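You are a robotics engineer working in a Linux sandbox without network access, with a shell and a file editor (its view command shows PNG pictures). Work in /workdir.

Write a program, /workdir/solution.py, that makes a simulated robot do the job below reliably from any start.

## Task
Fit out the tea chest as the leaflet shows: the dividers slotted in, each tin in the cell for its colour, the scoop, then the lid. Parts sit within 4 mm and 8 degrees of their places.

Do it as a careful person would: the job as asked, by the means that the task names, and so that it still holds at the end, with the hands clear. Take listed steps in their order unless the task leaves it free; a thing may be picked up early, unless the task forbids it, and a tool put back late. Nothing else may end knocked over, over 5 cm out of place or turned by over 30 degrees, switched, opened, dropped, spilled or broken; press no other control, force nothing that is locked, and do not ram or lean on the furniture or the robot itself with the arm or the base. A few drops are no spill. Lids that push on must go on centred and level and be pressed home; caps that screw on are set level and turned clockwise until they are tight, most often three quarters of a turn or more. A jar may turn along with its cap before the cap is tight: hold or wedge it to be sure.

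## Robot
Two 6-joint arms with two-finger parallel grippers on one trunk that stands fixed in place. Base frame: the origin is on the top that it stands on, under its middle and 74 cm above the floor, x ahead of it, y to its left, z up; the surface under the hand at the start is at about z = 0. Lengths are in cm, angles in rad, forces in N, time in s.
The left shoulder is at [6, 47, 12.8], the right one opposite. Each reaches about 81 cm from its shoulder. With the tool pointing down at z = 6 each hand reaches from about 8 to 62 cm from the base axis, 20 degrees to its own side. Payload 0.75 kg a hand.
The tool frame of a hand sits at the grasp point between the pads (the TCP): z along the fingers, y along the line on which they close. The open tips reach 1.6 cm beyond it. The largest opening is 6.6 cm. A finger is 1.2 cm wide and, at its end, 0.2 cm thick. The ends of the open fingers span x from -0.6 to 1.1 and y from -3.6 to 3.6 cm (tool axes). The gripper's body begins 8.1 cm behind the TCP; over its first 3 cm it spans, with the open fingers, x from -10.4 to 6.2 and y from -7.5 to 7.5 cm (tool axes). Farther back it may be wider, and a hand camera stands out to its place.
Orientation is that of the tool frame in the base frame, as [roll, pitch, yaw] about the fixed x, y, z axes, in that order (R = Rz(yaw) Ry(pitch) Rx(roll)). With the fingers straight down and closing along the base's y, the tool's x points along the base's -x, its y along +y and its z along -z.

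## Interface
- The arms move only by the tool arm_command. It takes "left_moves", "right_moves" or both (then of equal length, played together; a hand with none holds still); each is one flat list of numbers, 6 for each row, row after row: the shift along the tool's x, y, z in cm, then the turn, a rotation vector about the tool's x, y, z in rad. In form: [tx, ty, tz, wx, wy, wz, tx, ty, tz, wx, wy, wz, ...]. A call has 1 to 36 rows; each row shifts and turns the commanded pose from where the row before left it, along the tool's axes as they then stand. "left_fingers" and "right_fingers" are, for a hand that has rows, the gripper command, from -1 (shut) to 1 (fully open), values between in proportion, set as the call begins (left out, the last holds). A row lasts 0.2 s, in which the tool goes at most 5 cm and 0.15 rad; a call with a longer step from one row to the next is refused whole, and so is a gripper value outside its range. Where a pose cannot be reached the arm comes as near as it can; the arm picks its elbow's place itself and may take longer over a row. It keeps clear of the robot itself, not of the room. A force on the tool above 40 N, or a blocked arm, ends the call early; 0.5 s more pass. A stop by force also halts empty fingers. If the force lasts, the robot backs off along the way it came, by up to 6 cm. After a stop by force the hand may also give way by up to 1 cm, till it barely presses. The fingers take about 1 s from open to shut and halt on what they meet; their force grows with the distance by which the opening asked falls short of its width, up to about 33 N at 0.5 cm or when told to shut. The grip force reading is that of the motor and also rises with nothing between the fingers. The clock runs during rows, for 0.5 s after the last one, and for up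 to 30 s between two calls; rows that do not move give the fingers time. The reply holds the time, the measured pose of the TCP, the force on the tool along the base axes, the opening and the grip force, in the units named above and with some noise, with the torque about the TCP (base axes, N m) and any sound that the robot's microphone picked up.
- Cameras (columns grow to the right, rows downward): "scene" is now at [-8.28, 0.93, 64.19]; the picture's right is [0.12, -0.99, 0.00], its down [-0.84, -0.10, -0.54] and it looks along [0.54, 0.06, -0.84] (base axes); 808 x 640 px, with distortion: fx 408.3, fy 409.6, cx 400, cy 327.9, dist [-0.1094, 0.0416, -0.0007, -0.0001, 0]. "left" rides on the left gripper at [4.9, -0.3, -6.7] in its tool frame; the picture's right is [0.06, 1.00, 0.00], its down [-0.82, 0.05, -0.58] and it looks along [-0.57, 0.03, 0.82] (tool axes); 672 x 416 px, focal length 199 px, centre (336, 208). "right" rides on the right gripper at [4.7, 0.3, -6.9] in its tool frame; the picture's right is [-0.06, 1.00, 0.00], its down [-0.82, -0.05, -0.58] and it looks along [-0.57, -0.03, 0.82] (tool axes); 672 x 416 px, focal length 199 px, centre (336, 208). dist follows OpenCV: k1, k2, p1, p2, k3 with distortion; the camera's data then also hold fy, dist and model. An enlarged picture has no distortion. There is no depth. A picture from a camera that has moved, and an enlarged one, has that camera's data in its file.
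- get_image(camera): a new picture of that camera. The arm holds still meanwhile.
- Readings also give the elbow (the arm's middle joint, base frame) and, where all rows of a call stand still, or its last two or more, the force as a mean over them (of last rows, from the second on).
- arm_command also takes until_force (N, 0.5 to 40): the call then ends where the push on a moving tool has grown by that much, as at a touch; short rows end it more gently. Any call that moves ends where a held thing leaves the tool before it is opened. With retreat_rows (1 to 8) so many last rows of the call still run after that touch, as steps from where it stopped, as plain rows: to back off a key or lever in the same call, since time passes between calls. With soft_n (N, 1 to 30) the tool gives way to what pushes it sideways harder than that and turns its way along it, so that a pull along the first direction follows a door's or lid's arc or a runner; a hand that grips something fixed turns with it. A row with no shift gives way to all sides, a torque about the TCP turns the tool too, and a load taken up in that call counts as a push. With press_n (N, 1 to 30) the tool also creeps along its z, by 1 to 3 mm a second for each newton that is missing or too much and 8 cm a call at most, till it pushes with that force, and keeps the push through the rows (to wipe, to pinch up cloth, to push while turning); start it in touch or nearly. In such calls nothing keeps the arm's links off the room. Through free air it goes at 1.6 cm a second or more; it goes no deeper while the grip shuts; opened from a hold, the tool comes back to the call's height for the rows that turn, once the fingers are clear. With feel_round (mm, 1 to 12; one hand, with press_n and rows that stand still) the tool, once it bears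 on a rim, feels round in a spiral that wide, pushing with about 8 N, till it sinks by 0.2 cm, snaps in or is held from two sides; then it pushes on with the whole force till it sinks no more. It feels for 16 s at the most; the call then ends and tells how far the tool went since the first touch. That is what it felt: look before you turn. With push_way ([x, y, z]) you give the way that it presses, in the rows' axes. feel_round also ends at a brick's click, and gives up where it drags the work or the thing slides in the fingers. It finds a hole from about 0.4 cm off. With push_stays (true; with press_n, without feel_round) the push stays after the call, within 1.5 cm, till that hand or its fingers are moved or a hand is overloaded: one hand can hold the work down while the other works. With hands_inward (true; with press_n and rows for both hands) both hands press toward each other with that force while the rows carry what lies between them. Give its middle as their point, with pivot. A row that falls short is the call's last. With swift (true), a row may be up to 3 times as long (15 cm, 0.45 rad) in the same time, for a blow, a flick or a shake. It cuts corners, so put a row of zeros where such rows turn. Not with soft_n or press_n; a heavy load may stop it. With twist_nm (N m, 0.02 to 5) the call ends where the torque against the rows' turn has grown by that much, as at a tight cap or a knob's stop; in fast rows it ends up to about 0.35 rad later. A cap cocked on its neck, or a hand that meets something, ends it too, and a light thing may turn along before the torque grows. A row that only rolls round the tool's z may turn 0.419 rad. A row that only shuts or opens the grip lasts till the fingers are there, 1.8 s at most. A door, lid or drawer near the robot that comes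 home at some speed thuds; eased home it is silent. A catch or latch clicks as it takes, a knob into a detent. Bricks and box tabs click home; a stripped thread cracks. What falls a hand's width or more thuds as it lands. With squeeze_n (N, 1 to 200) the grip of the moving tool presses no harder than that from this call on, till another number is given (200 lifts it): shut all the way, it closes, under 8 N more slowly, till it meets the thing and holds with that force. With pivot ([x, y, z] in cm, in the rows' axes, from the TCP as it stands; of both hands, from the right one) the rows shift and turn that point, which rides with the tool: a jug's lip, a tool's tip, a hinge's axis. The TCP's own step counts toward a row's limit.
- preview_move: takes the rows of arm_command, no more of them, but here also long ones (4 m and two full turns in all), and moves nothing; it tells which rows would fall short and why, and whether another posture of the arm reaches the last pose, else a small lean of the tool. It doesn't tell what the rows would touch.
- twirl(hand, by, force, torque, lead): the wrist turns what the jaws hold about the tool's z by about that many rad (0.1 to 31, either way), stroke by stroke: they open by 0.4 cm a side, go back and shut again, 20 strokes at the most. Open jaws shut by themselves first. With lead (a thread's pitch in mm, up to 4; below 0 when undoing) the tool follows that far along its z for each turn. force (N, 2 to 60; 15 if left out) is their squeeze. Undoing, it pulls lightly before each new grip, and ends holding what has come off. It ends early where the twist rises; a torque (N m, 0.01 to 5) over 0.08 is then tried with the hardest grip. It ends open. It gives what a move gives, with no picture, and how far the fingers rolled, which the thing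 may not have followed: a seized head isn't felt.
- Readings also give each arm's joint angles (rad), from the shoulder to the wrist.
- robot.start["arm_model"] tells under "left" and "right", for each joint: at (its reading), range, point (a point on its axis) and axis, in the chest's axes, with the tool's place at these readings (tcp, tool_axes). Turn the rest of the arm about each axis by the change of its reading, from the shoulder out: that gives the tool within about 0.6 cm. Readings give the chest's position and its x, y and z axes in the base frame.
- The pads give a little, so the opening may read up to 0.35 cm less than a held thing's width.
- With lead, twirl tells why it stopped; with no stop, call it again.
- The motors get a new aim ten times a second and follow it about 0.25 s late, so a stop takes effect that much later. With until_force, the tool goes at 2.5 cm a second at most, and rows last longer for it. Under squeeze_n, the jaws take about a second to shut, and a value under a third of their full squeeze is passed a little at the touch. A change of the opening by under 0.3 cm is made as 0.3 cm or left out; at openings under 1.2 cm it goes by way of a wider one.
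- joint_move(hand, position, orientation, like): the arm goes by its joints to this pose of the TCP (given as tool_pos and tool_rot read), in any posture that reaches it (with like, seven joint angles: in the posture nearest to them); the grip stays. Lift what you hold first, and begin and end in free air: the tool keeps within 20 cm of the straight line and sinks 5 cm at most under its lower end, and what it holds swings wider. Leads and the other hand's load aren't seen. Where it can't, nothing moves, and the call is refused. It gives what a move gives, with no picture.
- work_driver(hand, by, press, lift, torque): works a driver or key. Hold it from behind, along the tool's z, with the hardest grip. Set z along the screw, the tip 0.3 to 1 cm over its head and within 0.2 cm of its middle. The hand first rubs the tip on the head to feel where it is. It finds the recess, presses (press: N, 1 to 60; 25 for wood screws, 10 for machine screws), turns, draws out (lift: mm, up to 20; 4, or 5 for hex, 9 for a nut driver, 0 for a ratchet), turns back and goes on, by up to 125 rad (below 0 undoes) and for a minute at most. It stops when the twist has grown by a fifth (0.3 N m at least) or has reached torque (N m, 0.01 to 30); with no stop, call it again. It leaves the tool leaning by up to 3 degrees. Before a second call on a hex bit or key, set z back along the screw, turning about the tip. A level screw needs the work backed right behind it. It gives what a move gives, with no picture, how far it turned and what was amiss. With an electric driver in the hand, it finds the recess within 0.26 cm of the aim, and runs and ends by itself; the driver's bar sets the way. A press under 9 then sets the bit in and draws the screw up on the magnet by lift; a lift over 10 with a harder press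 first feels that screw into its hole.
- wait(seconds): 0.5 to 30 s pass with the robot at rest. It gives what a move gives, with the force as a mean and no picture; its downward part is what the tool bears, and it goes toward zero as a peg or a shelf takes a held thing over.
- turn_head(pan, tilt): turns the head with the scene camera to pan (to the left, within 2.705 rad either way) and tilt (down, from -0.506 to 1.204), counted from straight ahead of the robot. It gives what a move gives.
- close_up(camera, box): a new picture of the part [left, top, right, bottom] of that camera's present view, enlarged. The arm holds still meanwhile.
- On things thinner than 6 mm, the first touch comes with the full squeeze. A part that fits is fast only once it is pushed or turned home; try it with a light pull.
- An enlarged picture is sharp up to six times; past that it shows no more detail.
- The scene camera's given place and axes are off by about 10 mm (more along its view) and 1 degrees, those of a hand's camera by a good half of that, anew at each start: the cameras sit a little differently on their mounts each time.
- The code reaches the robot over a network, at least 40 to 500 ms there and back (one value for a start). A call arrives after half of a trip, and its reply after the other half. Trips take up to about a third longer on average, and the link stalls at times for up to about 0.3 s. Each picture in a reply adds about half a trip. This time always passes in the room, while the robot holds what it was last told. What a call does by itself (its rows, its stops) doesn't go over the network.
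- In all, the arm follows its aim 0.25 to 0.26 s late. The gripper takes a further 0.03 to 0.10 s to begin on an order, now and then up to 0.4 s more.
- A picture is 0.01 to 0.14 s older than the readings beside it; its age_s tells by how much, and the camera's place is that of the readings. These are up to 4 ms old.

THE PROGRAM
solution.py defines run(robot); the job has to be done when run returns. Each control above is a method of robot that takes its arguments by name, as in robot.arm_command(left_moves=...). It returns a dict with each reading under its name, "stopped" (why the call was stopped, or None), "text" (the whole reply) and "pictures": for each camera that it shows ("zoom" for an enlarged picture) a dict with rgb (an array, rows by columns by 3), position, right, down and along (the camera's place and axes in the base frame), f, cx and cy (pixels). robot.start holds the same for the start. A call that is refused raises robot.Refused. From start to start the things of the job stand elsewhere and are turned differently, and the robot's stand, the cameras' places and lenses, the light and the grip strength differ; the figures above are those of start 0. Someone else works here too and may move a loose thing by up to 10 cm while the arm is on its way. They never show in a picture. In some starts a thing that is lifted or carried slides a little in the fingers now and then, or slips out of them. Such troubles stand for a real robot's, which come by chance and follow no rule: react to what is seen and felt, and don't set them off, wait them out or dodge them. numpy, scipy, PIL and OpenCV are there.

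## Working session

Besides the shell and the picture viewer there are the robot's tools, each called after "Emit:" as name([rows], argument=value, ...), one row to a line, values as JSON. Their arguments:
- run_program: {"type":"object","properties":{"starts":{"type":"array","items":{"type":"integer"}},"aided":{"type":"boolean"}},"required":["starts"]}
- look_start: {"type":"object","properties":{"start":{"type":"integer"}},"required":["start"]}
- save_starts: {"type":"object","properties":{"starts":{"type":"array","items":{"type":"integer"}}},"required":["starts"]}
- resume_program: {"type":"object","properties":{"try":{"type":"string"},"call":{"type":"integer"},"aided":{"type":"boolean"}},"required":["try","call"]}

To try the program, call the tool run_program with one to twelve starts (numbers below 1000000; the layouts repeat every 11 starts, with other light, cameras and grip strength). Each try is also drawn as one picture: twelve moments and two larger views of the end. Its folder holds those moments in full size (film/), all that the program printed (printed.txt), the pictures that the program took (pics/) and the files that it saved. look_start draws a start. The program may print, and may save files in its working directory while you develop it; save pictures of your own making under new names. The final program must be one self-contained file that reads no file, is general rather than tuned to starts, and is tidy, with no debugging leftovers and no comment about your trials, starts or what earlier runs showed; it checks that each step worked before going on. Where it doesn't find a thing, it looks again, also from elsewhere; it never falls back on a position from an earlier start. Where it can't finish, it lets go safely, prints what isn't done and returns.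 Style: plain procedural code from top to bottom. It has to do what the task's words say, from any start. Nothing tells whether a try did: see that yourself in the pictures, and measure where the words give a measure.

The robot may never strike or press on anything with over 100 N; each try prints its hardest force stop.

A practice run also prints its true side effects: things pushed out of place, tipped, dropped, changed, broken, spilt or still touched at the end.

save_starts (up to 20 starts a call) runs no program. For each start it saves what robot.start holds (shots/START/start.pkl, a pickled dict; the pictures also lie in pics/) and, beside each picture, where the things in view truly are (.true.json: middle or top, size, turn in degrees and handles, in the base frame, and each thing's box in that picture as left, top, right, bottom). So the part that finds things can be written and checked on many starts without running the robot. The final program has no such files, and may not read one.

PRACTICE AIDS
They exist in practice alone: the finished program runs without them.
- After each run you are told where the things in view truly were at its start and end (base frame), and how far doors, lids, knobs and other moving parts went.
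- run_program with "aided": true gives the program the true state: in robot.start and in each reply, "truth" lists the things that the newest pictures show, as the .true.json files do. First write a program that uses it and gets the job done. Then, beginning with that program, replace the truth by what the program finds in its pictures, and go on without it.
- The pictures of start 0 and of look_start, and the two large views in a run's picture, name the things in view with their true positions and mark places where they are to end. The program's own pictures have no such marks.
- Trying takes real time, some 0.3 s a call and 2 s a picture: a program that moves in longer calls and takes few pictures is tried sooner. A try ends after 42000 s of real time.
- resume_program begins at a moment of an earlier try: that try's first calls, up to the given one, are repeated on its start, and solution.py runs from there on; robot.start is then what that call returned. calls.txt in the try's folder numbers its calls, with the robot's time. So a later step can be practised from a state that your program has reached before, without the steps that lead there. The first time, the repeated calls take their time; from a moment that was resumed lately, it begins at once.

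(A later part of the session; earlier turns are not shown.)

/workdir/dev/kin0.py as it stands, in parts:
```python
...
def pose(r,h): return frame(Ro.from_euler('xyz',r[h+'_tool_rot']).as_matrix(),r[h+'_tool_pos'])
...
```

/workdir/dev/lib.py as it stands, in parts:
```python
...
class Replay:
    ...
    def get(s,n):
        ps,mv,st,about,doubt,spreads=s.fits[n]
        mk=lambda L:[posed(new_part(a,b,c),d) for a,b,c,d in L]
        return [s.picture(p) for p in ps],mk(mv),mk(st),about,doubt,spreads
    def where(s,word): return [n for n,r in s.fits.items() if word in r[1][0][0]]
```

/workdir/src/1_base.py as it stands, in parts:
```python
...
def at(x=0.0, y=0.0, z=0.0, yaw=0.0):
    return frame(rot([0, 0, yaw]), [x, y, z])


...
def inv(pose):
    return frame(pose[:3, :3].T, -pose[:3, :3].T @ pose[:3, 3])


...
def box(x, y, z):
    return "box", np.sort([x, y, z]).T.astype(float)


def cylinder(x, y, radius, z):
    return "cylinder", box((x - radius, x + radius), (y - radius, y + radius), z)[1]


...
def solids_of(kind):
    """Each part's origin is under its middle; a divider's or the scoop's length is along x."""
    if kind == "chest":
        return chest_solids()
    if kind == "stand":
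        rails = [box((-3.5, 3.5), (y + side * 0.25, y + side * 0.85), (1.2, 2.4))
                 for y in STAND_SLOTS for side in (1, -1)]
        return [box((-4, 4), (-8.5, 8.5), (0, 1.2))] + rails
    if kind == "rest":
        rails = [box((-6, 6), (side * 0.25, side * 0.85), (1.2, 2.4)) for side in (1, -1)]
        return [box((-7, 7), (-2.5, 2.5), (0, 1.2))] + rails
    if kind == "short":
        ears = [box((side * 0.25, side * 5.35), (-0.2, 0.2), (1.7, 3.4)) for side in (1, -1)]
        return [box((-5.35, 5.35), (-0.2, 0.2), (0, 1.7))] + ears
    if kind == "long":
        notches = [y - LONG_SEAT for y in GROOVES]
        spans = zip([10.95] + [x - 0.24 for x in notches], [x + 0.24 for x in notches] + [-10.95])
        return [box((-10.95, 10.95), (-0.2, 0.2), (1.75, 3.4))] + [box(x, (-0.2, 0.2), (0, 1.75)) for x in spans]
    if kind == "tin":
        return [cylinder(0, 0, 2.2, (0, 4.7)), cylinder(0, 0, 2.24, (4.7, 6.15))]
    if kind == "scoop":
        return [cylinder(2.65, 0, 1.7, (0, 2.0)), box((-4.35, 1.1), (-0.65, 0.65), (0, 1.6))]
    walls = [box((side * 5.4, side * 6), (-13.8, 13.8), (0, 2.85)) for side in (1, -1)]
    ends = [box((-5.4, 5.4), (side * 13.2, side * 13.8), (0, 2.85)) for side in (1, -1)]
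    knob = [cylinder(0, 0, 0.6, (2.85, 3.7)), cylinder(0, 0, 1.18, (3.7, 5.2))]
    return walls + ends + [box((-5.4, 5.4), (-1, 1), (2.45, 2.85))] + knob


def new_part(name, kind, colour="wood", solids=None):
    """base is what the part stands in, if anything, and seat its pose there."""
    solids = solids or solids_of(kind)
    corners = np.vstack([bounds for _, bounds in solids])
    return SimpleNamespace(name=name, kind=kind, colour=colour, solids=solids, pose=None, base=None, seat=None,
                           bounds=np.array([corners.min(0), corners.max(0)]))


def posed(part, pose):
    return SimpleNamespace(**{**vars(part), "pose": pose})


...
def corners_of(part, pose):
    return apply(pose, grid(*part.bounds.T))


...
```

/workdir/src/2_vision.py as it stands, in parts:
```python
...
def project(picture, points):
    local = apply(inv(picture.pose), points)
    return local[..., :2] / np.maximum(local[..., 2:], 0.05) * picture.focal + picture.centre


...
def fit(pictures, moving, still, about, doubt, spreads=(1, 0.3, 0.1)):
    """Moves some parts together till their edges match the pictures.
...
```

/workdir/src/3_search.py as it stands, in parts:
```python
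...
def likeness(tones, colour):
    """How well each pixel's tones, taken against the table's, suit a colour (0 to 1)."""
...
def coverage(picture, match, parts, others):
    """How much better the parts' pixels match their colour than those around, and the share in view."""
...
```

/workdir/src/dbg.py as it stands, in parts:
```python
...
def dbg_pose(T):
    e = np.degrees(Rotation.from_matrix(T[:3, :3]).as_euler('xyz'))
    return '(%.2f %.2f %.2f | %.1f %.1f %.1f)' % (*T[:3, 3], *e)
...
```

```bash
cd /workdir && cat src/6_plan.py src/7_handle.py src/9_run.py src/dbg.py
```

```text
# ---------------------------------------------------------------- choosing hand and grasp

# For each kind of part: its width between the fingers, their opening to take it and to let it go,
# and the turns about its upright that leave it the same.
WIDTH = {"short": 0.4, "long": 0.4, "tin": 4.4, "scoop": 1.3, "lid": 2.36}
TAKE = {"short": 2.6, "long": 3.0, "tin": 6.2, "scoop": 3.4, "lid": 5.0}
LEAVE = {"short": 1.8, "long": 1.8, "tin": 5.3, "scoop": 2.0, "lid": 4.5}
TURNS = {"short": (0, np.pi), "long": (0,), "tin": np.arange(24) * np.pi / 12, "scoop": (0,), "lid": (0, np.pi)}


def grasps_for(part):
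    """Poses of the hand in the part's frame, each with a cost for its lean."""
    spots = {"short": [(-0.95, 1.9, 0), (-2.7, 1.9, 0)], "tin": [(0, 4.3, 0)],
             "long": [(x, 1.9, yaw) for x in (-LONG_SEAT, 5.2 - LONG_SEAT) for yaw in (0, np.pi)],
             "scoop": [(-2.1, 0.4, yaw) for yaw in (0, np.pi)],
             "lid": [(0, 3.6, yaw) for yaw in np.arange(12) * np.pi / 12]}[part.kind]
    best = 0.17 if part.kind == "short" else 0
    return [(4 * (lean - best) ** 2 + 0.3 * abs(x) * (part.kind == "short"), downward(x, 0, z, yaw, lean) @ at(z=-1.6))
            for x, z, yaw in spots for lean in (0, 0.17, -0.17, 0.33, -0.33, 0.45, 0.56)]


def posture_cost(arm, pose, rise):
    """How awkward the arm is at a pose and on the way up from it; also its joint angles there."""
    q = joints_for(arm, pose, bend=0.5)
    above = None if q is None else joints_for(arm, at(z=rise) @ pose, q, 0.36)
    if above is None:
        return np.inf, q
    return 4 * max(1 - above[2], 0) ** 2 + 0.06 * q[5] ** 2 + 0.2 * q[3] ** 2 + 4 * max(q[4] - 1.9, 0), q


def best_turn(world, arm, part, pose, grasp, opening, rise):
    """The least cost of holding the part at a pose, and the turn of the part that gives it."""
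    options = [(*posture_cost(arm, pose @ at(yaw=turn) @ grasp, rise), turn) for turn in TURNS[part.kind]]
    best = (np.inf, 0)
    for cost, q, turn in sorted(options, key=lambda option: option[0]):
        if cost >= best[0]:
            break
        fingers, body = room_for(world, arm, q, opening, [part])
        above = joints_for(arm, at(z=9) @ hand_pose(arm, q), q)
        if above is not None:
            body = min(body, room_for(world, arm, above, opening, [part])[1])
        if fingers > 0.03 and body > 0.4:
            best = min(best, (cost + 3 * max(0.6 - fingers, 0) + 0.5 * max(2.5 - body, 0), turn))
    return best


def choose(world, part, start, goal):
    """The easiest way for one hand to move the part between two poses, or None."""
    best = None
    for arm in world.arms:
        arm.drift = np.eye(4)
        for cost, grasp in sorted(grasps_for(part), key=lambda option: option[0]):
            if best is not None and cost >= best.cost:
                break
            rise = {"lid": 4, "tin": 8, "scoop": 8}.get(part.kind, 6)
            leaving, leave_turn = best_turn(world, arm, part, goal, grasp, LEAVE[part.kind], rise)
            if best is None and leaving < np.inf or best is not None and cost + leaving < best.cost:
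                taking, take_turn = best_turn(world, arm, part, start, grasp, TAKE[part.kind], 4.5)
                if cost + leaving + taking < (np.inf if best is None else best.cost):
                    best = SimpleNamespace(cost=cost + leaving + taking, arm=arm, hold=at(yaw=take_turn) @ grasp,
                                           turn=at(yaw=leave_turn - take_turn))
    return best


def free_spots(world, part):
    """Where the part could wait for the other hand: what it would stand in, and its pose there."""
    chest = world.chest
    if part.kind == "short":
        taken = [other.seat[1, 3] for other in world.shorts if other.base is chest]
        return [(chest, at(0, y, FLOOR)) for y in GROOVES if all(abs(y - other) > 1 for other in taken)]
    spots = []
    for x, y, yaw in grid((14, 19, 24, 30, 36, 42), (0, -6, 6, -12, 12), (0, np.pi / 2)) if part.kind != "long" else ():
        outline_points = grid(*[np.linspace(low, high, 9) for low, high in part.bounds.T[:2]], (2.5,))
        if room_around(world, apply(at(x, y, 0, yaw), outline_points), [part]) > 2.4:
            spots.append((None, at(x, y, 0, yaw)))
    return spots


def plan(world, part, seat):
    """The next move of the part toward its seat in the chest: direct, or to where the other hand reaches."""
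    goal = world.chest.pose @ seat
    move = choose(world, part, part.pose, goal)
    if move is not None:
        return move, world.chest, seat @ move.turn
    relays = []
    for base, spot in free_spots(world, part):
        middle = spot if base is None else base.pose @ spot
        first = choose(world, part, part.pose, middle)
        second = first and choose(world, part, middle, goal)
        if second:
            relays.append((first.cost + second.cost, first, base, spot @ first.turn))
        if len(relays) == 3:
            break
    if not relays:
        raise Trouble("no hand can take the %s to its place" % part.name)
    return min(relays, key=lambda relay: relay[0])[1:]
# ---------------------------------------------------------------- taking and placing

# Heights of a part's underside over the chest's: where it hangs free of all else, where it is lined
# up, and the stages of its way down.
FREE = {"short": 5.1, "long": 5.1, "tin": 7.4, "scoop": 7.4, "lid": 7.4}
MOUTH = {"short": 5.1, "long": 5.1, "tin": 5.15, "scoop": 5.3, "lid": 6.15}
STAGES = {"short": (4.3,), "long": (3.6, 1.9), "tin": (3.6,), "scoop": (3.6,), "lid": ()}
# How exactly each corner is lined up, along the chest's axes.
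SLACK = {"short": (0.03, 0.08, 0.08), "long": (0.08, 0.06, 0.12), "tin": (0.07, 0.07, 0.1),
         "scoop": (0.1, 0.1, 0.2), "lid": (0.1, 0.1, 0.25)}


def held_pose(arm):
    return hand_pose(arm) @ arm.grip


def misplacement(part, pose, goal):
    """How far each corner of the part's underside is from where it should be."""
    if part.kind == "tin":
        points = [[0, 0, 0], [0, 0, 3]]
    else:
        points = grid(*part.bounds.T[:2], (0,))
    return apply(pose, points) - apply(goal, points)


def watch_chest(world, arm):
    """Measures the chest with the two far cameras and the hand against the chest; gives all three pictures."""
    chest = world.chest
    held = [] if arm.held is None else [posed(arm.held, held_pose(arm))]
    around = np.vstack([corners_of(part, part.pose) for part in [chest] + held])
    still, far = [part for part in others_than(world) if part is not chest] + held, []
    for picture in (side_picture(world, other_arm(world, arm), around), scene_picture(world, around)):
        doubt = np.array([0.15, 0.15, 0.03, 0.001, 0.001, 0.006])
        motion, quality = fit([picture], [chest], still, chest.pose, doubt, (1, 0.3))
        if quality > 0.45:
            far.append((picture, motion @ chest.pose))
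    if not far:
        raise Trouble("the chest is not where it was")
    set_pose(world, chest, on_table(far[0][1]))
    for picture, seen in far:
        picture.pose = chest.pose @ inv(seen) @ picture.pose
    view = hand_picture(world, arm)
    hand = hand_pose(arm)
    motion, quality = fit([view], [chest], still, hand, np.repeat([0.25, 0.008], 3), (1, 0.3))
    if quality < 0.45:
        motion, quality = fit([view], [chest], still, hand, np.repeat([0.8, 0.025], 3))
    if quality < 0.35:
        raise Trouble("the chest is not where it was")
    arm.drift, view.pose = inv(motion) @ arm.drift, inv(motion) @ view.pose
    return [view] + [picture for picture, _ in far]


def measure_grip(world, arm, pictures):
    """Measures how the held part sits in the fingers."""
    part, hand = arm.held, hand_pose(arm)
    doubt = np.array([0.3, 0.1, 0.3, 0.02, 0.05, 0.03])
    about = hand @ at(z=1.4)
    motion, quality = fit(pictures, [posed(part, hand @ arm.grip)], others_than(world), about, doubt, (1, 0.3))
    if quality < 0.55:
        wider = fit(pictures, [posed(part, hand @ arm.grip)], others_than(world), about, 3 * doubt, (1, 1, 0.3, 0.1))
        motion, quality = max((motion, quality), wider, key=lambda result: result[1])
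    if quality < 0.3:
        raise Trouble("the %s is not in the fingers as it should be" % part.name)
    arm.grip = inv(hand) @ motion @ hand @ arm.grip


def sight(world, arm, part, reach):
    """Measures a part with the hand's camera, from above it."""
    if part.base is world.chest:
        watch_chest(world, arm)
        return
    whole, view = part.base or part, hand_picture(world, arm)
    doubt = np.array([reach, reach, 0.1 if part.base is None else 0.03, 0.003, 0.003, 0.06 * reach * (part.kind != "tin")])
    pose = on_table(whole.pose)
    motion, quality = fit([view], group_at(world, whole, pose), others_than(world, whole), pose, doubt)
    if quality < 0.2:
        raise Trouble("the %s is not where it was" % part.name)
    set_pose(world, whole, motion @ pose)


def pick(world, arm, part, hold):
    """Takes the part; hold is the hand's pose in the part's frame."""
    rise = part.bounds[1, 2] - apply(hold, [0, 0, 1.6])[2] + 0.7
    park(world, [other_arm(world, arm)])
    travel(world, arm, at(z=rise + 2) @ part.pose @ hold, TAKE[part.kind])
    register_parked(world, other_arm(world, arm))
    sight(world, arm, part, 0.8)
    for _ in range(5):
        settle(arm, at(z=rise) @ part.pose @ hold)
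        sight(world, arm, part, 0.25)
        error = change_of(inv(at(z=rise) @ part.pose @ hold) @ hand_pose(arm))
        dbg('  pick error', error[:3], np.degrees(error[3:]))  #DBG
        if norm(error[:3]) < 0.16 and norm(error[3:]) < 0.015:
            break
    if norm(error[:3]) > 0.45:
        raise Trouble("the hand does not come to rest over the " + part.name)
    glide(arm, need_joints(arm, part.pose @ hold, arm.aim))
    error = change_of(inv(part.pose @ hold) @ hand_pose(arm))
    dbg('  down error', error[:3], np.degrees(error[3:]))  #DBG
    if norm(error[:3]) > 0.6:
        raise Trouble("the fingers met something beside the " + part.name)
    set_fingers(arm, 0)
    dbg('  gap', arm.gap, 'force', arm.reply[arm.name + '_grasp_force'], 'grip', dbg_pose(inv(hand_pose(arm)) @ part.pose))  #DBG
    if not WIDTH[part.kind] - 0.38 < arm.gap < WIDTH[part.kind] + 0.3:
        raise Trouble("the fingers missed the " + part.name)
    grip = inv(hand_pose(arm)) @ part.pose
    arm.held, arm.grip = part, at(y=-apply(grip, apply(hold, [0, 0, 1.6]))[1]) @ grip
    depth = 4.5 if part.base is world.chest else 2.0
    part.pose = part.base = None
    lift(arm, depth)


def approach(arm, goal, run):
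    """Settles the held part run above a pose and lowers it there."""
    hand = goal @ inv(arm.grip)
    settle(arm, hand, run)
    return misplacement(arm.held, held_pose(arm), goal)


def seen_error(world, arm, spot):
    """How far the held part is from a pose in the chest, by all cameras and in the chest's axes."""
    measure_grip(world, arm, watch_chest(world, arm))
    return misplacement(arm.held, inv(world.chest.pose) @ held_pose(arm), spot)


def line_up(world, arm, seat):
    """Brings the held part to the mouth of its seat."""
    part = arm.held
    mouth = at(z=MOUTH[part.kind] - seat[2, 3]) @ seat
    run, slack = FREE[part.kind] - MOUTH[part.kind], np.array(SLACK[part.kind])
    seen_error(world, arm, mouth)
    approach(arm, world.chest.pose @ at(z=run + 0.4) @ mouth, 0)
    for attempt in range(5):
        error = seen_error(world, arm, mouth)
        dbg('  seen error', error[[0, -1]].ravel(), 'grip', dbg_pose(arm.grip))  #DBG
        if attempt and (np.abs(np.c_[error[:, :2], error[:, 2] - error[:, 2].mean()]) < slack * (0.8 + 0.2 * attempt)).all():
            break
        for again in range(4):
            error = approach(arm, world.chest.pose @ mouth, run) @ world.chest.pose[:3, :3]
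            dbg('  read error', error[[0, -1]].ravel())  #DBG
            if (np.abs(error[:, :2]) < slack[:2] * (0.8 + 0.2 * again)).all():
                break


def lower(world, arm, seat):
    """Lowers the held part into its seat by stages. If it catches, gives how far off it is."""
    part = arm.held
    for height in (*STAGES[part.kind], seat[2, 3]):
        stage = at(z=height - seat[2, 3]) @ seat
        for push in range(3):
            depth = held_pose(arm)[2, 3] - height + 0.1
            if push == 0 and depth < 2:
                glide(arm, need_joints(arm, at(z=-depth) @ hand_pose(arm, arm.aim), arm.aim))
            else:
                lift(arm, -min(depth, 0.4) if push else -depth, 0.3)
            felt = misplacement(part, inv(world.chest.pose) @ held_pose(arm), stage)  #DBG
            error = seen_error(world, arm, stage)
            dbg('  stage %.1f' % height, 'felt', felt[[0, -1]].ravel(), 'seen', error[[0, -1]].ravel(), 'force', arm.reply[arm.name + '_wrist_force'])  #DBG
            if np.ptp(error[:, 2]) > 0.35 and height > seat[2, 3] and part.kind == "short":
                return error
            if error[:, 2].max() < 0.2:
                break
        else:
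            return error
    return None


def place(world, arm, base, seat):
    """Puts the held part at its seat in the chest, or down on the table, and lets go."""
    part = arm.held
    if base is None:
        travel(world, arm, at(z=2) @ seat @ inv(arm.grip))
        settle(arm, at(z=0.8) @ seat @ inv(arm.grip))
        slide(arm, at(z=-0.2) @ seat @ inv(arm.grip))
    else:
        travel(world, arm, at(z=FREE[part.kind] + 1.5 - seat[2, 3]) @ base.pose @ seat @ inv(arm.grip))
        aim = at(y=-0.05 * (part.kind == "long")) @ seat
        for attempt in range(6):
            line_up(world, arm, aim)
            error = lower(world, arm, seat)
            if error is None:
                break
            if part.kind == "short":
                aim = at(x=0.03 * np.sign(seat[0, 0] * (error[0, 2] - error[-1, 2]))) @ aim
            lift(arm, MOUTH[part.kind] + 0.6 - corners_of(part, hand_pose(arm, arm.aim) @ arm.grip)[:, 2].min())
        else:
            raise Trouble("the %s does not go into its place" % part.name)
    set_fingers(arm, LEAVE[part.kind])
    part.base, part.seat, part.pose, arm.held = base, seat, seat if base is None else base.pose @ seat, None
    rise = max(part.pose[2, 3] + part.bounds[1, 2], FREE[part.kind]) + 0.8 - apply(hand_pose(arm), [0, 0, 1.6])[2]
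    lift(arm, rise + (hand_pose(arm) - hand_pose(arm, arm.aim))[2, 3])
    if base is not None:
        pictures = watch_chest(world, arm)
        motion, quality = fit(pictures, [part], others_than(world, part), part.pose, np.array([0.15, 0.15, 0.3, 0.02, 0.02, 0.02]), (1, 0.3))
        dbg('PLACED', part.name, 'q %.2f' % quality, misplacement(part, motion @ part.pose, part.pose)[[0, -1]].ravel())  #DBG
def put(world, part, seat):
    for _ in range(3):
        t0 = time.process_time()  #DBG
        move, base, spot = plan(world, part, seat)
        dbg('PLAN', part.name, move.arm.name, 'cost %.2f' % move.cost, 'hold', dbg_pose(move.hold), 'to', dbg_pose(spot), '%.1fs' % (time.process_time() - t0))  #DBG
        pick(world, move.arm, part, move.hold)
        place(world, move.arm, base, spot)
        if base is not None and norm(spot[:3, 3] - seat[:3, 3]) < 0.1:
            return


def prepare(robot):
    world = new_world(robot)
    survey(world, [world.chest])
    chest = world.chest
    if chest.pose[0, 0] < 0:
        chest.pose = chest.pose @ at(yaw=np.pi)
    calibrate(world)
    survey(world, [part for part in world.parts if part.base is None and part is not chest])
    return world


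def run(robot):
    world, first = dbg_resume(robot)  #DBG
    world = world or prepare(robot)
    steps = [(part, at(0, y, FLOOR)) for part, y in zip(world.shorts, GROOVES)]
    steps.append((world.long, at(0, LONG_SEAT, FLOOR, np.pi / 2)))
    steps += [(tin, at(*CELLS[tin.colour], FLOOR)) for tin in world.tins]
    steps += [(world.scoop, at(0, SCOOP_SEAT, FLOOR)), (world.lid, at(0, 0, RIM))]
    try:
        for k, (part, seat) in list(enumerate(steps))[first:]:
            dbg_save(world, k)  #DBG
            put(world, part, seat)
    except Trouble as trouble:
        print(trouble)
        return
    park(world, world.arms)
import pickle, time, os, zlib
np.set_printoptions(precision=2, suppress=True, linewidth=200)
DBG = SimpleNamespace(n=0, last=None, save=True, robot=None, t=0.0, keep=[])
DBG.save = 'runs' in os.getcwd(); DBG.log = open('log.txt', 'w') if DBG.save else None
def dbg(*a): print('%5.0f' % DBG.t, *a, file=DBG.log, flush=True)
def dbg_draw(views, found):
    out = []; k = 0
    for e in views:
        im = e.picture.rgb.copy(); b = e.picture.blind > 0
        im[b] = im[b] * 0.7 + np.array([0, 0, 45])
        for q, g in zip(e.pixels, found[k:]): cv2.circle(im, (int(q[0] * 16), int(q[1] * 16)), 15, (0, 255, 0) if g else (255, 0, 0), -1, cv2.LINE_AA, 4)
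        k += len(e.pixels); out.append(im)
    h = max(i.shape[0] for i in out)
    return np.hstack([np.pad(i, ((0, h - i.shape[0]), (0, 0), (0, 0))) for i in out])
def dbg_fit(moving, views, found, change):
    DBG.n += 1; DBG.last = dbg_draw(views, found); name = moving[0].name.replace(' ', '_')
    if DBG.save:
        cv2.imwrite('f%03d_%s.jpg' % (DBG.n, name), DBG.last[..., ::-1], [1, 88])
        dbg('   fit', DBG.n, name, 'q %.2f n %d' % (np.mean(found), len(found)), change[:3], np.degrees(change[3:]))
def dbg_pose(T):
    e = np.degrees(Rotation.from_matrix(T[:3, :3]).as_euler('xyz'))
    return '(%.2f %.2f %.2f | %.1f %.1f %.1f)' % (*T[:3, 3], *e)
def dbg_save(world, k):
    robot = world.robot; t = robot.wait(seconds=0.5)['time_s']
    for o in [world] + world.arms: o.robot = None
    pickle.dump((world, k, t), open('state%02d.pkl' % k, 'wb'))
    for o in [world] + world.arms: o.robot = robot
def dbg_resume(robot):
    if robot.start['time_s'] < 1: return None, 0
    world, k, t = pickle.load(open('/workdir/resume.pkl', 'rb'))
    for o in [world] + world.arms: o.robot = robot
    return world, k
def dbg_keep(pictures, moving, still, about, doubt, spreads):
    if not DBG.save: return
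    ps = [dict(key=int(p.rgb.astype(int).sum()), pose=p.pose, focal=p.focal, centre=p.centre, blind=zlib.compress(p.blind.tobytes(), 1)) for p in pictures]
    slim = lambda parts: [(p.name, p.kind, p.colour, p.pose) for p in parts]
    with open('fits.pkl', 'ab') as f: pickle.dump((DBG.n + 1, ps, slim(moving), slim(still), about, doubt, spreads), f)
```

```bash
cd /workdir && ls runs/ && ls runs/018_start2 | head -30 && cat show.py res.py dev/lib.py && python3 show.py 018 "PLAN scoop" | head -70; cat shots/2/pics/*scene.true.json | head -c 2500
```

```text
002_start1
003_start0
004_start0
005_start2
005_start6
005_start9
006_start0
007_start11
008_start11
009_start22
010_start1
010_start10
010_start11
010_start16
010_start2
010_start3
010_start4
010_start6
010_start7
010_start8
010_start9
011_start2
012_start2
013_start2
014_start2
015_start2
015_start6
015_start9
016_start2
017_start2
018_start2
calls.txt
f001_chest.jpg
f002_yellow_tin.jpg
f003_yellow_tin.jpg
f004_yellow_tin.jpg
f005_chest.jpg
f006_chest.jpg
f007_chest.jpg
f008_yellow_tin.jpg
f009_chest.jpg
f010_chest.jpg
f011_chest.jpg
f012_yellow_tin.jpg
f013_chest.jpg
f014_chest.jpg
f015_chest.jpg
f016_yellow_tin.jpg
f017_chest.jpg
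f018_chest.jpg
f019_chest.jpg
f020_yellow_tin.jpg
f021_chest.jpg
f022_chest.jpg
f023_chest.jpg
f024_yellow_tin.jpg
f025_chest.jpg
f026_chest.jpg
f027_chest.jpg
f028_yellow_tin.jpg
f029_red_tin.jpg
import sys,glob,re
d=sorted(glob.glob('runs/%s*'%sys.argv[1]))[0]
on=False
for l in open(d+'/log.txt'):
    on|= (sys.argv[2] if len(sys.argv)>2 else 'PLAN') in l
    if on:
        m=re.search(r'fit \d+ \S+ q (\S+)',l)
        if not m or float(m.group(1))<0.6: print(re.sub(r'(?<![0-9])0\.','.',re.sub(r' +',' ',l.rstrip()))[:170])
import sys,pickle,shutil,glob
d=glob.glob('runs/%s*'%sys.argv[1])[0]; f=d+'/state%02d.pkl'%int(sys.argv[2])
shutil.copy(f,'resume.pkl'); t=pickle.load(open(f,'rb'))[2]
print(d,[l for l in open(d+'/calls.txt') if 'wait' in l and abs(float(l.split()[1])-t)<0.4])
import glob,pickle,sys
text='\n\n'.join(open(f).read() for f in sorted(glob.glob('/workdir/src/[0-9]*.py'))).replace('#DBGHEAD',open('/workdir/src/dbg.py').read())
exec(compile(text,'lib','exec'))
class Fake:
    class Refused(Exception): pass
    def __init__(s,n): s.start=pickle.load(open('/workdir/shots/%d/start.pkl'%n,'rb'))
    def joint_move(s,**k): return {**s.start,'stopped':None}

import os,cv2
class Replay:
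    def __init__(s,run):
        s.d=sorted(glob.glob('/workdir/runs/%s*'%run))[0]; s.fits={}
        with open(s.d+'/fits.pkl','rb') as f:
            while True:
                try: r=pickle.load(f); s.fits[r[0]]=r[1:]
                except EOFError: break
        if not os.path.exists(s.d+'/keys.pkl'):
            pickle.dump({int(cv2.imread(f).astype(int).sum()):f for f in glob.glob(s.d+'/pics/*.png')},open(s.d+'/keys.pkl','wb'))
        s.keys=pickle.load(open(s.d+'/keys.pkl','rb'))
    def picture(s,p):
        rgb=cv2.imread(s.keys[p['key']])[...,::-1].copy(); T=p['pose']
        pic=new_picture(dict(rgb=rgb,right=T[:3,0],down=T[:3,1],along=T[:3,2],position=T[:3,3],f=p['focal'],cx=p['centre'][0]+.5,cy=p['centre'][1]+.5))
        pic.blind=np.frombuffer(zlib.decompress(p['blind']),np.uint8).reshape(rgb.shape[:2]).copy(); pic.file=s.keys[p['key']]; return pic
    def get(s,n):
        ps,mv,st,about,doubt,spreads=s.fits[n]
        mk=lambda L:[posed(new_part(a,b,c),d) for a,b,c,d in L]
        return [s.picture(p) for p in ps],mk(mv),mk(st),about,doubt,spreads
    def where(s,word): return [n for n,r in s.fits.items() if word in r[1][0][0]]
 950 PLAN scoop right cost 3.26 hold (-2.10 .00 2.00 | 180.0 .0 180.0) to (.00 -10.42 .80 | .0 .0 .0) .2s
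 965 fit 253 scoop q .57 n 92 [ .3 -.09 -.06] [-. .01 -.26]
 970 fit 254 scoop q .50 n 90 [-.22 -.01 -.04] [-. . .17]
 970 pick error [-.23 -.03 .12] [-.04 .03 .15]
 972 fit 255 scoop q .51 n 104 [-.08 .05 .02] [ . -. .4]
 972 pick error [-.1 -.06 .08] [.11 .01 .47]
 973 down error [-.11 -.15 -.05] [.51 .27 .12]
 974 gap 1.29 force 32.9 grip (-2.01 .09 1.92 | -179.8 .2 -179.8)
 979 fit 259 scoop q .54 n 151 [.16 .04 .07] [-.6 .69 2.2 ]
 985 fit 264 scoop q .47 n 154 [-.02 -.14 -.2 ] [-.52 1.07 .55]
 985 fit 265 scoop q .50 n 157 [-.04 -.18 -.19] [-1.25 1.67 1.74]
 985 seen error [ .08 -.12 2.44 .19 -.42 2.24] grip (-2.04 -.21 1.91 | -173.7 -4.1 -175.3)
 992 read error [ .01 -.01 -.03 . . -.07]
 992 seen error [ .12 .05 .11 -.01 .36 -.04] grip (-2.12 -.05 2.01 | -173.7 -4.4 -177.4)
 999 read error [-.04 -.01 .01 -.04 . -.01]
 999 seen error [-.02 . .03 -.06 .11 -. ] grip (-2.12 .00 2.01 | -173.7 -4.4 -178.1)
 1004 fit 277 scoop q .54 n 83 [-.04 -.05 .11] [-.21 -.14 -.47]
 1004 fit 278 scoop q .53 n 111 [-.04 -.73 .15] [-1.61 -.5 -8.39]
 1004 stage 3.6 felt [ .22 -.01 -.12 .19 .07 -.08] seen [ .26 -.11 -.21 .2 .03 -.12] force [.1, -.2, 1.9]
 1011 stage .8 felt [ .31 -.12 .26 .24 .06 .39] seen [ .31 .05 .26 .34 -.02 .24] force [-.7, -1.1, 8.0]
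 1016 stage .8 felt [ .34 .04 .23 .36 -.01 .23] seen [ .27 .06 .34 .3 -.02 .26] force [-1.7, -4.9, 13.5]
 1021 stage .8 felt [ .29 .06 .3 .32 -.01 .23] seen [.21 .08 .38 .15 .24 .24] force [-3.9, -7.9, 20.9]
 1029 fit 294 scoop q .57 n 128 [-.04 -.12 -.03] [-.53 -.1 .57]
 1036 fit 298 scoop q .56 n 151 [ .04 -.11 -.06] [ .03 -.16 .25]
 1036 seen error [-.06 -.07 2.48 -.04 -.14 2.52] grip (-2.07 -.09 2.07 | -173.6 -6.0 -177.8)
 1043 read error [ .04 -.05 -.03 .03 -.04 -.05]
 1043 seen error [ .1 -.03 -.03 .07 .05 -.11] grip (-2.10 -.01 2.12 | -173.6 -6.4 -178.3)
 1050 read error [-.01 .05 .04 -.02 .07 .08]
 1050 fit 306 scoop q .57 n 117 [ .06 .01 -.12] [-.04 .64 .66]
 1050 seen error [-.11 .12 .08 -.07 . .03] grip (-2.02 -.02 2.02 | -173.6 -7.0 -177.6)
 1055 fit 310 scoop q .57 n 82 [.03 .07 .16] [ .26 -.88 1.58]
 1055 stage 3.6 felt [-.08 .02 -.02 -.02 -.14 -.12] seen [-.19 .15 -.24 -.04 -.26 -.17] force [.1, .5, 1.1]
 1062 stage .8 felt [-.04 .11 .31 .1 -.3 .39] seen [ .05 -. .29 .14 -.26 .56] force [-1.0, -2.2, 10.2]
 1067 stage .8 felt [ .08 .04 .22 .16 -.2 .53] seen [ .08 .02 .23 .16 -.2 .44] force [-1.7, -3.1, 15.7]
 1072 stage .8 felt [ .08 .05 .2 .15 -.15 .45] seen [ .07 -.04 .15 .14 -.23 .44] force [-3.8, -6.9, 20.9]
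 1087 fit 330 scoop q .53 n 147 [ .04 -.02 -.14] [.21 .3 .43]
 1087 fit 331 scoop q .52 n 146 [ .04 -.03 -.14] [.41 .4 .54]
 1087 seen error [-.09 -.02 2.61 -.04 -.15 2.5 ] grip (-2.04 -.04 2.10 | -173.6 -7.3 -178.0)
 1094 read error [-.01 .01 -. -.01 . -.04]
 1094 seen error [ .05 -.02 -.1 .05 -. -.16] grip (-2.10 -.02 2.17 | -173.5 -7.5 -178.2)
 1099 fit 339 scoop q .54 n 83 [ .04 .18 -.3 ] [ .22 2.22 -.23]
 1099 stage 3.6 felt [ .23 -.12 -.11 .24 -.13 -.09] seen [ .02 .21 .42 .06 .07 -.05] force [.0, .3, 1.4]
 1104 stage 3.6 felt [ .05 .2 .18 .08 .09 -.28] seen [-.05 .23 .31 . .06 -.16] force [1.5, 1.4, 1.5]
 1109 stage 3.6 felt [-.04 .22 .09 .01 .07 -.38] seen [-.17 .22 -.06 -.14 .14 -.29] force [.5, .5, 1.3]
 1116 stage .8 felt [-.18 .17 .74 -.15 .1 .56] seen [-.22 .06 .79 -.2 .01 .8 ] force [-2.9, -5.1, 15.0]
{"time_s": 0.0, "things": [{"name": "short divider", "centre": [43.9, -23.0, 2.9], "size": [10.7, 0.4, 3.4], "yaw": 2.0, "tilt": 0, "foot_top_z": [1.2, 4.6], "box": [447, 193, 466, 243]}, {"name": "short divider", "centre": [44.1, -27.4, 2.9], "size": [10.7, 0.4, 3.4], "yaw": 2.0, "tilt": 0, "foot_top_z": [1.2, 4.6], "box": [467, 190, 488, 239]}, {"name": "short divider", "centre": [44.3, -31.8, 2.9], "size": [10.7, 0.4, 3.4], "yaw": 2.0, "tilt": 0, "foot_top_z": [1.2, 4.6], "box": [486, 186, 509, 235]}, {"name": "short divider", "centre": [44.4, -36.2, 2.9], "size": [10.7, 0.4, 3.4], "yaw": 2.0, "tilt": 0, "foot_top_z": [1.2, 4.6], "box": [505, 183, 530, 232]}, {"name": "long divider", "centre": [40.7, 3.4, 2.9], "size": [21.9, 0.4, 3.4], "yaw": -91.0, "tilt": 0, "foot_top_z": [1.2, 4.6], "box": [267, 236, 384, 267]}, {"name": "black tea tin", "centre": [29.8, 28.9, 3.1], "size": [4.5, 4.5, 6.2], "yaw": 162.0, "tilt": 0, "foot_top_z": [0.0, 6.2], "box": [171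, 305, 210, 343]}, {"name": "green tea tin", "centre": [9.2, 24.1, 3.1], "size": [4.5, 4.5, 6.2], "yaw": 23.0, "tilt": 0, "foot_top_z": [0.0, 6.2], "box": [195, 416, 239, 454]}, {"name": "red tea tin", "centre": [56.7, 31.1, 3.1], "size": [4.5, 4.5, 6.2], "yaw": 34.0, "tilt": 0, "foot_top_z": [0.0, 6.2], "box": [177, 205, 197, 221]}, {"name": "yellow tea tin", "centre": [30.0, 20.2, 3.1], "size": [4.5, 4.5, 6.2], "yaw": -144.0, "tilt": 0, "foot_top_z": [0.0, 6.2], "box": [220, 295, 257, 333]}, {"name": "blue tea tin", "centre": [16.3, 3.0, 3.1], "size": [4.5, 4.5, 6.2], "yaw": -38.0, "tilt": 0, "foot_top_z": [0.0, 6.2], "box": [330, 348, 361, 388]}, {"name": "white tea tin", "centre": [16.2, 14.8, 3.1], "size": [4.5, 4.5, 6.2], "yaw": -43.0, "tilt": 0, "foot_top_z": [0.0, 6.2], "box": [255, 362, 293, 401]}, {"name": "purple tea tin", "centre": [42.4, 27.9, 3.1], "size": [4.5, 4.5, 6.2], "yaw": -16.0, "tilt": 0, "foot_top_z": [0.0, 6.2], "box": [180, 247, 217, 285]}, {"name": "orange tea tin", "centre": [53.5, 41.2, 3.1], "size": [4.5, 4.5, 6.2], "yaw": -69.0, "tilt": 0, "foot_top_z": [0.0, 6.2], "box": [118, 216, 157, 253]}, {"name": "tea scoop", "centre": [43.9, -13.9, 1.0], "size": [3.4, 8.7, 2.0], "yaw": -83.0, "tilt": 0, "foot_top_z": [0.0, 2.0], "box": [399, 213, 423, 249]}, {"name": "chest lid", "centre": [24.1, -37.7, 2.7], "size": [27.6, 12.0, 5.4], "yaw": 120.0, "tilt": 0, "foot_top_z": [0.0, 5.4], "box": [484, 229, 630, 363]}, {"name": "tea chest", "centre": [30.5, 0.0, 3.0], "size": [27.8, 1
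```

```bash
cd /workdir && cat > dev/t1.py <<'E'
exec(open('/workdir/dev/lib.py').read())
R=Replay('018')
ims=[]
for n in (254,265,273):
    if n not in R.fits: continue
    ps,mv,st,about,doubt,sp=R.get(n)
    print(n,mv[0].name,len(ps))
    for p in ps[:2]:
        c=project(p,corners_of(mv[0],mv[0].pose)); lo=np.maximum(c.min(0)-15,0).astype(int); hi=(c.max(0)+15).astype(int)
        im=p.rgb[lo[1]:hi[1],lo[0]:hi[0]]
        s=330/im.shape[0]; s=min(s,420/im.shape[1]); im=cv2.resize(im,None,fx=s,fy=s,interpolation=cv2.INTER_CUBIC)
        ims.append(np.pad(im,((0,332-im.shape[0]),(0,4),(0,0))))
cv2.imwrite('/tmp/a.png',np.hstack(ims)[...,::-1])
print(R.where('scoop')[:12])
E
python3 dev/t1.py
```

```text
254 scoop 1
265 scoop 3
273 scoop 3
[253, 254, 255, 259, 260, 264, 265, 269, 273, 277, 278, 282]
```

View /tmp/a.png

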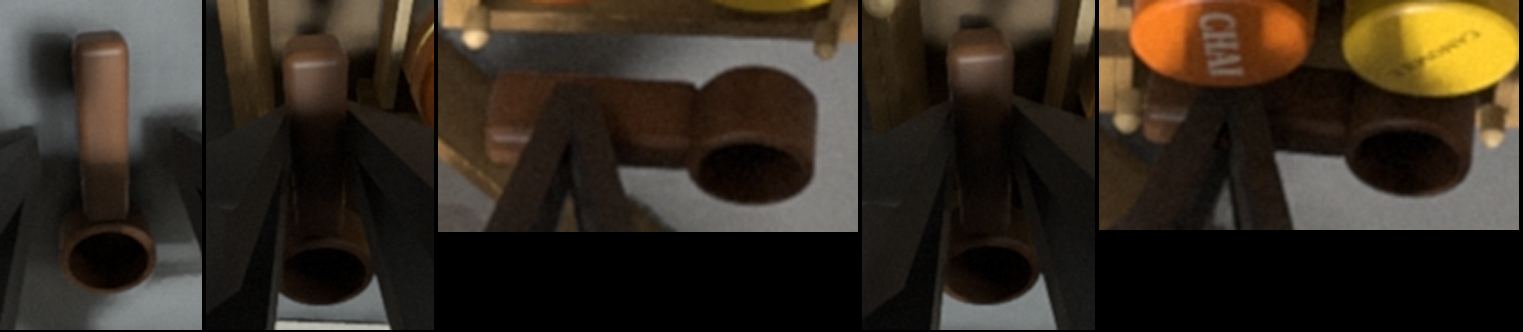

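```bash
cd /workdir && cat > dev/t2.py <<'E'
exec(open('/workdir/dev/lib.py').read())
import itertools
R=Replay('018')
cases=[R.get(n) for n in (253,254,255,259,264,269,273,294,298)]
cases=[c for c in cases if c[1][0].kind=='scoop']
def ev(sol,show=False):
    qs=[]
    for ps,mv,st,about,doubt,sp in cases:
        p=posed(new_part('scoop','scoop','brown',sol),mv[0].pose)
        d=np.array([.3,.3,.3,.05,.05,.05]) if len(ps)>1 else np.array([.3,.3,.3,.003,.003,.03])
        m,q=fit(ps,[p],st,mv[0].pose,d,(1,.3))
        qs.append(q)
        if show:
            P=m@p.pose
            print('%.2f'%q,dbg_pose(P) if len(ps)==1 else dbg_pose(inv(about@at(z=-1.4))@P))
    return np.mean(qs)
def mk(z0,z1,w,x0,R_,h): return [cylinder(2.65,0,R_,(0,h)),box((x0,1.1),(-w,w),(z0,z1))]
best=[0,1.6,.65,-4.35,1.7,2.0]; bq=ev(mk(*best),True); print(bq)
for it in range(2):
  for i,steps in enumerate([(.15,-.1,.3),(.15,-.15,.3),(.05,-.05),(.1,-.1),(.05,-.05),(.1,-.1)]):
    for s in steps:
        t=list(best); t[i]+=s; q=ev(mk(*t))
        if q>bq+.003: best,bq=t,q; print(np.array(best),'%.3f'%bq)
ev(mk(*best),True)
E
time python3 dev/t2.py
```

```text
0.80 (44.09 -13.80 -0.43 | -0.0 0.0 7.5)
0.69 (44.13 -13.81 -0.53 | -0.0 0.0 7.3)
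0.65 (44.10 -13.78 -0.49 | -0.0 0.0 7.5)
0.55 (-1.93 0.04 2.02 | -175.5 -1.8 -177.2)
0.52 (-2.02 -0.19 1.90 | -173.5 -3.7 -175.4)
0.66 (-2.11 -0.02 1.99 | -173.7 -4.5 -177.8)
0.64 (-2.13 0.01 2.01 | -173.7 -4.4 -178.2)
0.71 (-2.10 0.03 2.16 | -178.6 -6.2 179.8)
0.57 (-2.08 -0.11 2.07 | -173.7 -6.0 -177.6)
0.6441028168120772
[-0.1   1.6   0.65 -4.35  1.7   2.  ] 0.649
[-0.1   1.6   0.7  -4.35  1.7   2.  ] 0.681
[-0.1   1.6   0.7  -4.25  1.7   2.  ] 0.695
[-0.1   1.6   0.7  -4.25  1.65  2.  ] 0.720
[-0.1   1.6   0.7  -4.25  1.65  1.9 ] 0.729
[ 0.05  1.6   0.7  -4.25  1.65  1.9 ] 0.757
0.89 (43.99 -13.82 -0.27 | -0.0 0.0 7.5)
0.85 (44.03 -13.82 -0.39 | -0.0 0.0 7.8)
0.87 (44.00 -13.79 -0.35 | -0.0 0.0 7.8)
0.68 (-2.09 -0.00 2.06 | -175.1 -0.2 -177.4)
0.63 (-2.03 -0.02 1.79 | -173.7 -0.9 -177.5)
0.63 (-2.09 -0.01 1.94 | -173.6 -2.9 -177.8)
0.77 (-2.10 0.01 2.08 | -179.1 -0.4 -179.8)
0.84 (-2.09 0.02 2.18 | -178.9 -3.0 -180.0)
0.66 (-2.03 -0.03 1.98 | -173.4 -4.0 -177.7)
real	0m30.857s
user	0m58.210s
sys	0m0.286s
```

```bash
cd /workdir && python3 - <<'E'
import re
def sub(f,a,b):
    s=open(f).read(); assert s.count(a)==1,(f,a,s.count(a)); open(f,'w').write(s.replace(a,b))
sub('src/1_base.py','return [cylinder(0, 0, 2.2, (0, 4.7)), cylinder(0, 0, 2.24, (4.7, 6.15))]','return [cylinder(0, 0, 2.21, (0.08, 6.12))]')
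sub('src/1_base.py','return [cylinder(2.65, 0, 1.7, (0, 2.0)), box((-4.35, 1.1), (-0.65, 0.65), (0, 1.6))]','return [cylinder(2.65, 0, 1.67, (0.05, 1.95)), box((-4.28, 1.1), (-0.68, 0.68), (0.08, 1.6))]')
E
cat > dev/t3.py <<'E'
exec(open('/workdir/dev/lib.py').read())
for run in ('016','017','018'):
    R=Replay(run)
    for n,r in R.fits.items():
        ps,mv,st,about,doubt,sp=r
        if len(ps)==1 and ps[0]['focal']<250 and mv[0][1]!='chest' and doubt[3]==0.003:
            ps,mv,st,about,doubt,sp=R.get(n)
            d=doubt.copy(); d[2]=.3
            m,q=fit(ps,mv,st,about,d,sp); P=m@mv[0].pose
            print(run,n,mv[0].name,'%.2f'%q,dbg_pose(P),'cam z %.1f'%ps[0].pose[2,3])
E
python3 dev/t3.py
```

```text
Traceback (most recent call last):
  File "/workdir/dev/t3.py", line 3, in <module>
    R=Replay(run)
  File "<string>", line 13, in __init__
FileNotFoundError: [Errno 2] No such file or directory: '/workdir/runs/016_start2/fits.pkl'
```

```bash
cd /workdir && sed -i "s/('016','017','018')/('017','018')/" dev/t3.py && ls runs/017_start2/fits.pkl; python3 dev/t3.py
```

```text
ls: cannot access 'runs/017_start2/fits.pkl': No such file or directory
Traceback (most recent call last):
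  File "/workdir/dev/t3.py", line 3, in <module>
    R=Replay(run)
  File "<string>", line 13, in __init__
FileNotFoundError: [Errno 2] No such file or directory: '/workdir/runs/017_start2/fits.pkl'
```

```bash
cd /workdir && sed -i "s/('017','018')/('018',)/" dev/t3.py && python3 dev/t3.py; grep -n "fit .* \(rest\|stand\)" runs/016_start2/log.txt runs/017_start2/log.txt | cut -c1-130 | head -30
```

```text
018 2 yellow tin 0.71 (29.90 20.31 -0.19 | -0.0 0.0 -0.0) cam z 15.2
018 3 yellow tin 0.72 (29.86 20.23 -0.18 | -0.0 0.0 0.0) cam z 13.0
018 4 yellow tin 0.67 (29.80 20.26 -0.14 | -0.0 0.0 0.0) cam z 13.1
018 29 red tin 0.96 (56.50 31.06 -0.26 | 0.0 -0.0 -0.0) cam z 17.0
018 30 red tin 0.78 (56.67 31.06 -0.68 | 0.0 0.0 0.0) cam z 14.9
018 31 red tin 0.78 (56.64 31.03 -0.63 | 0.0 0.0 0.0) cam z 15.0
018 32 red tin 0.80 (56.62 31.02 -0.55 | 0.0 0.0 0.0) cam z 15.0
018 69 green tin 0.83 (9.09 24.25 -0.22 | 0.0 0.0 0.0) cam z 17.1
018 70 green tin 0.87 (9.13 24.28 -0.24 | 0.0 0.0 0.0) cam z 15.0
018 107 black tin 0.94 (29.76 29.03 -0.17 | -0.0 0.0 -0.0) cam z 17.0
018 108 black tin 1.00 (29.77 29.02 -0.22 | -0.0 0.0 0.0) cam z 14.9
018 133 orange tin 0.97 (53.55 41.06 -0.64 | -0.0 0.0 -0.0) cam z 16.4
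018 134 orange tin 0.92 (53.48 41.06 -0.68 | 0.0 0.0 0.0) cam z 14.2
018 164 purple tin 1.00 (42.44 27.91 -0.45 | 0.0 0.0 0.0) cam z 17.0
018 165 purple tin 0.91 (42.44 27.90 -0.49 | 0.0 0.0 0.0) cam z 14.9
018 166 purple tin 0.87 (42.38 27.92 -0.45 | 0.0 0.0 0.0) cam z 15.0
018 191 white tin 0.76 (16.06 14.97 0.01 | 0.0 0.0 0.0) cam z 17.0
018 192 white tin 0.78 (16.06 14.97 -0.02 | -0.0 0.0 -0.0) cam z 15.1
018 225 blue tin 0.79 (16.02 3.17 -0.32 | 0.0 -0.0 -0.0) cam z 16.9
018 226 blue tin 0.83 (16.03 3.31 -0.13 | 0.0 -0.0 0.0) cam z 15.0
018 227 blue tin 0.83 (16.01 3.35 -0.11 | -0.0 -0.0 -0.0) cam z 15.0
018 253 scoop 0.88 (44.04 -13.81 -0.35 | -0.0 0.0 7.5) cam z 13.0
018 254 scoop 0.82 (44.06 -13.82 -0.44 | -0.0 0.0 7.6) cam z 10.9
018 255 scoop 0.83 (44.03 -13.79 -0.42 | -0.0 0.0 7.7) cam z 11.0
runs/016_start2/log.txt:37:   59    fit 28 stand q 0.95 n 386 [-0.27  0.21 -0.09] [0.   0.   1.98]
runs/016_start2/log.txt:39:   59    fit 29 stand q 0.91 n 1009 [ 0.06 -0.04 -0.08] [0.   0.   0.33]
runs/016_start2/log.txt:41:   59    fit 30 rest q 0.98 n 212 [-0.23  0.72 -0.05] [ 0.    0.   -0.08]
runs/016_start2/log.txt:43:   59    fit 31 rest q 0.96 n 460 [ 0.01 -0.07 -0.03] [ 0.    0.   -0.28]
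runs/016_start2/log.txt:90:   92    fit 54 stand q 0.81 n 493 [ 0.08 -0.06  0.08] [-0.17  0.17 -0.07]
runs/016_start2/log.txt:91:   96    fit 55 stand q 0.79 n 486 [-0.01 -0.01 -0.05] [-0.04  0.05 -0.01]
runs/016_start2/log.txt:141:  155    fit 88 stand q 0.82 n 442 [-0.03 -0.15 -0.01] [ 0.02  0.07 -0.12]
runs/016_start2/log.txt:142:  157    fit 89 stand q 0.80 n 441 [ 0.01 -0.01  0.01] [ 0.02  0.03 -0.12]
runs/016_start2/log.txt:186:  216    fit 118 stand q 0.85 n 411 [-0.02 -0.11  0.  ] [-0.01  0.   -0.13]
runs/016_start2/log.txt:187:  218    fit 119 stand q 0.84 n 404 [ 0.01 -0.02 -0.04] [-0.02  0.08 -0.05]
runs/016_start2/log.txt:222:  268    fit 144 stand q 0.83 n 374 [-0.04 -0.1   0.01] [-0.01 -0.05 -0.29]
runs/016_start2/log.txt:223:  270    fit 145 stand q 0.85 n 378 [ 0.04 -0.02 -0.01] [-0.05  0.01 -0.02]
runs/016_start2/log.txt:259:  323    fit 170 rest q 0.69 n 226 [-0.26 -0.05 -0.14] [-0.05 -0.09 -0.19]
runs/016_start2/log.txt:260:  325    fit 171 rest q 0.73 n 196 [ 0.01  0.04 -0.23] [-0.12 -0.03  0.14]
runs/017_start2/log.txt:2:  324    fit 1 rest q 0.59 n 224 [-0.31 -0.11 -0.01] [-0.07  0.01 -0.33]
runs/017_start2/log.txt:3:  327    fit 2 rest q 0.48 n 216 [-0.1   0.02 -0.01] [-0.09  0.03  0.34]
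runs/017_start2/log.txt:5:  329    fit 3 rest q 0.52 n 208 [ 0.05  0.05 -0.01] [-0.01  0.02 -0.04]
```

```bash
cd /workdir && grep -h "PLACED" runs/01[678]*/log.txt | cut -c1-120; cat > dev/t4.py <<'E'
exec(open('/workdir/dev/lib.py').read())
R=Replay('018')
for n,r in R.fits.items():
    ps,mv,st,about,doubt,sp=r
    if len(ps)>1 and doubt[0]==0.15:
        ps,mv,st,about,doubt,sp=R.get(n)
        d=np.array([.15,.15,.3,.01,.01,0])
        m,q=fit(ps,mv,st,about,d,sp); P=m@mv[0].pose
        print(n,mv[0].name,'%.2f'%q,dbg_pose(inv(mv[0].pose)@P),[ '%.2f %.2f'%coverage(p,likeness(p.tones-np.array([np.median(p.tones[...,0]),0,0]),mv[0].colour),mv,st) for p in ps])
E
python3 dev/t4.py
```

```text
  145 PLACED short divider q 0.79 [ 0.03 -0.02  0.02  0.03  0.08 -0.03]
  206 PLACED short divider q 0.72 [-0.   -0.04  0.04 -0.    0.04 -0.04]
  258 PLACED short divider q 0.79 [ 0.01  0.01  0.03  0.01  0.05 -0.01]
  312 PLACED short divider q 0.90 [-0.03  0.02  0.05 -0.03  0.05 -0.  ]
  371 PLACED long divider q 0.92 [ 0.03 -0.04 -0.03 -0.01 -0.04  0.01]
  430 PLACED yellow tin q 0.64 [-0.09 -0.05  0.1  -0.07 -0.06  0.1 ]
  572 PLACED red tin q 0.73 [-0.09  0.07  0.08 -0.14  0.05  0.08]
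  642 PLACED green tin q 0.65 [ 0.12 -0.04  0.03  0.14 -0.03  0.03]
  706 PLACED black tin q 0.64 [ 0.14  0.08 -0.07  0.16  0.1  -0.07]
  444 PLACED yellow tin q 0.55 [ 0.13 -0.03 -0.05  0.16 -0.01 -0.05]
  537 PLACED red tin q 0.72 [-0.05  0.21  0.03 -0.08  0.2   0.03]
  633 PLACED green tin q 0.68 [ 0.03  0.11  0.1  -0.07  0.09  0.09]
  698 PLACED black tin q 0.65 [ 0.1   0.   -0.04  0.11  0.01 -0.04]
  765 PLACED orange tin q 0.63 [ 0.11 -0.05  0.03  0.08 -0.03  0.03]
  830 PLACED purple tin q 0.64 [ 0.08 -0.02  0.13  0.04 -0.05  0.13]
  894 PLACED white tin q 0.77 [ 0.07 -0.11  0.15  0.1  -0.12  0.15]
  950 PLACED blue tin q 0.61 [ 0.01 -0.14  0.06 -0.1  -0.16  0.06]
28 yellow tin 0.58 (0.14 -0.06 0.01 | -0.2 0.1 -0.0) ['0.77 0.90', '0.30 0.61', '0.68 0.07']
68 red tin 0.65 (0.15 0.17 0.08 | -0.2 -0.3 0.0) ['0.68 0.99', '0.26 0.38', '0.54 0.55']
106 green tin 0.73 (-0.16 0.03 0.09 | 0.6 -0.5 -0.0) ['0.58 1.00', '0.18 0.37', '0.41 0.56']
132 black tin 0.65 (0.03 0.12 0.02 | -0.0 0.4 -0.0) ['0.13 1.00', '0.31 0.36', '0.53 0.54']
163 orange tin 0.63 (0.10 -0.01 0.07 | 0.0 -0.2 -0.0) ['0.79 0.94', '0.21 0.60', '0.42 0.09']
190 purple tin 0.62 (0.02 0.09 0.18 | -0.1 0.5 -0.0) ['0.61 1.00', '0.09 0.40', '0.54 0.48']
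224 white tin 0.64 (0.10 -0.11 0.20 | 0.2 0.3 0.0) ['-0.43 1.00', '0.06 0.37', '0.07 0.37']
251 blue tin 0.68 (-0.04 -0.19 0.12 | 0.4 -0.2 -0.0) ['0.57 0.98', '0.11 0.34', '0.56 0.24']
```

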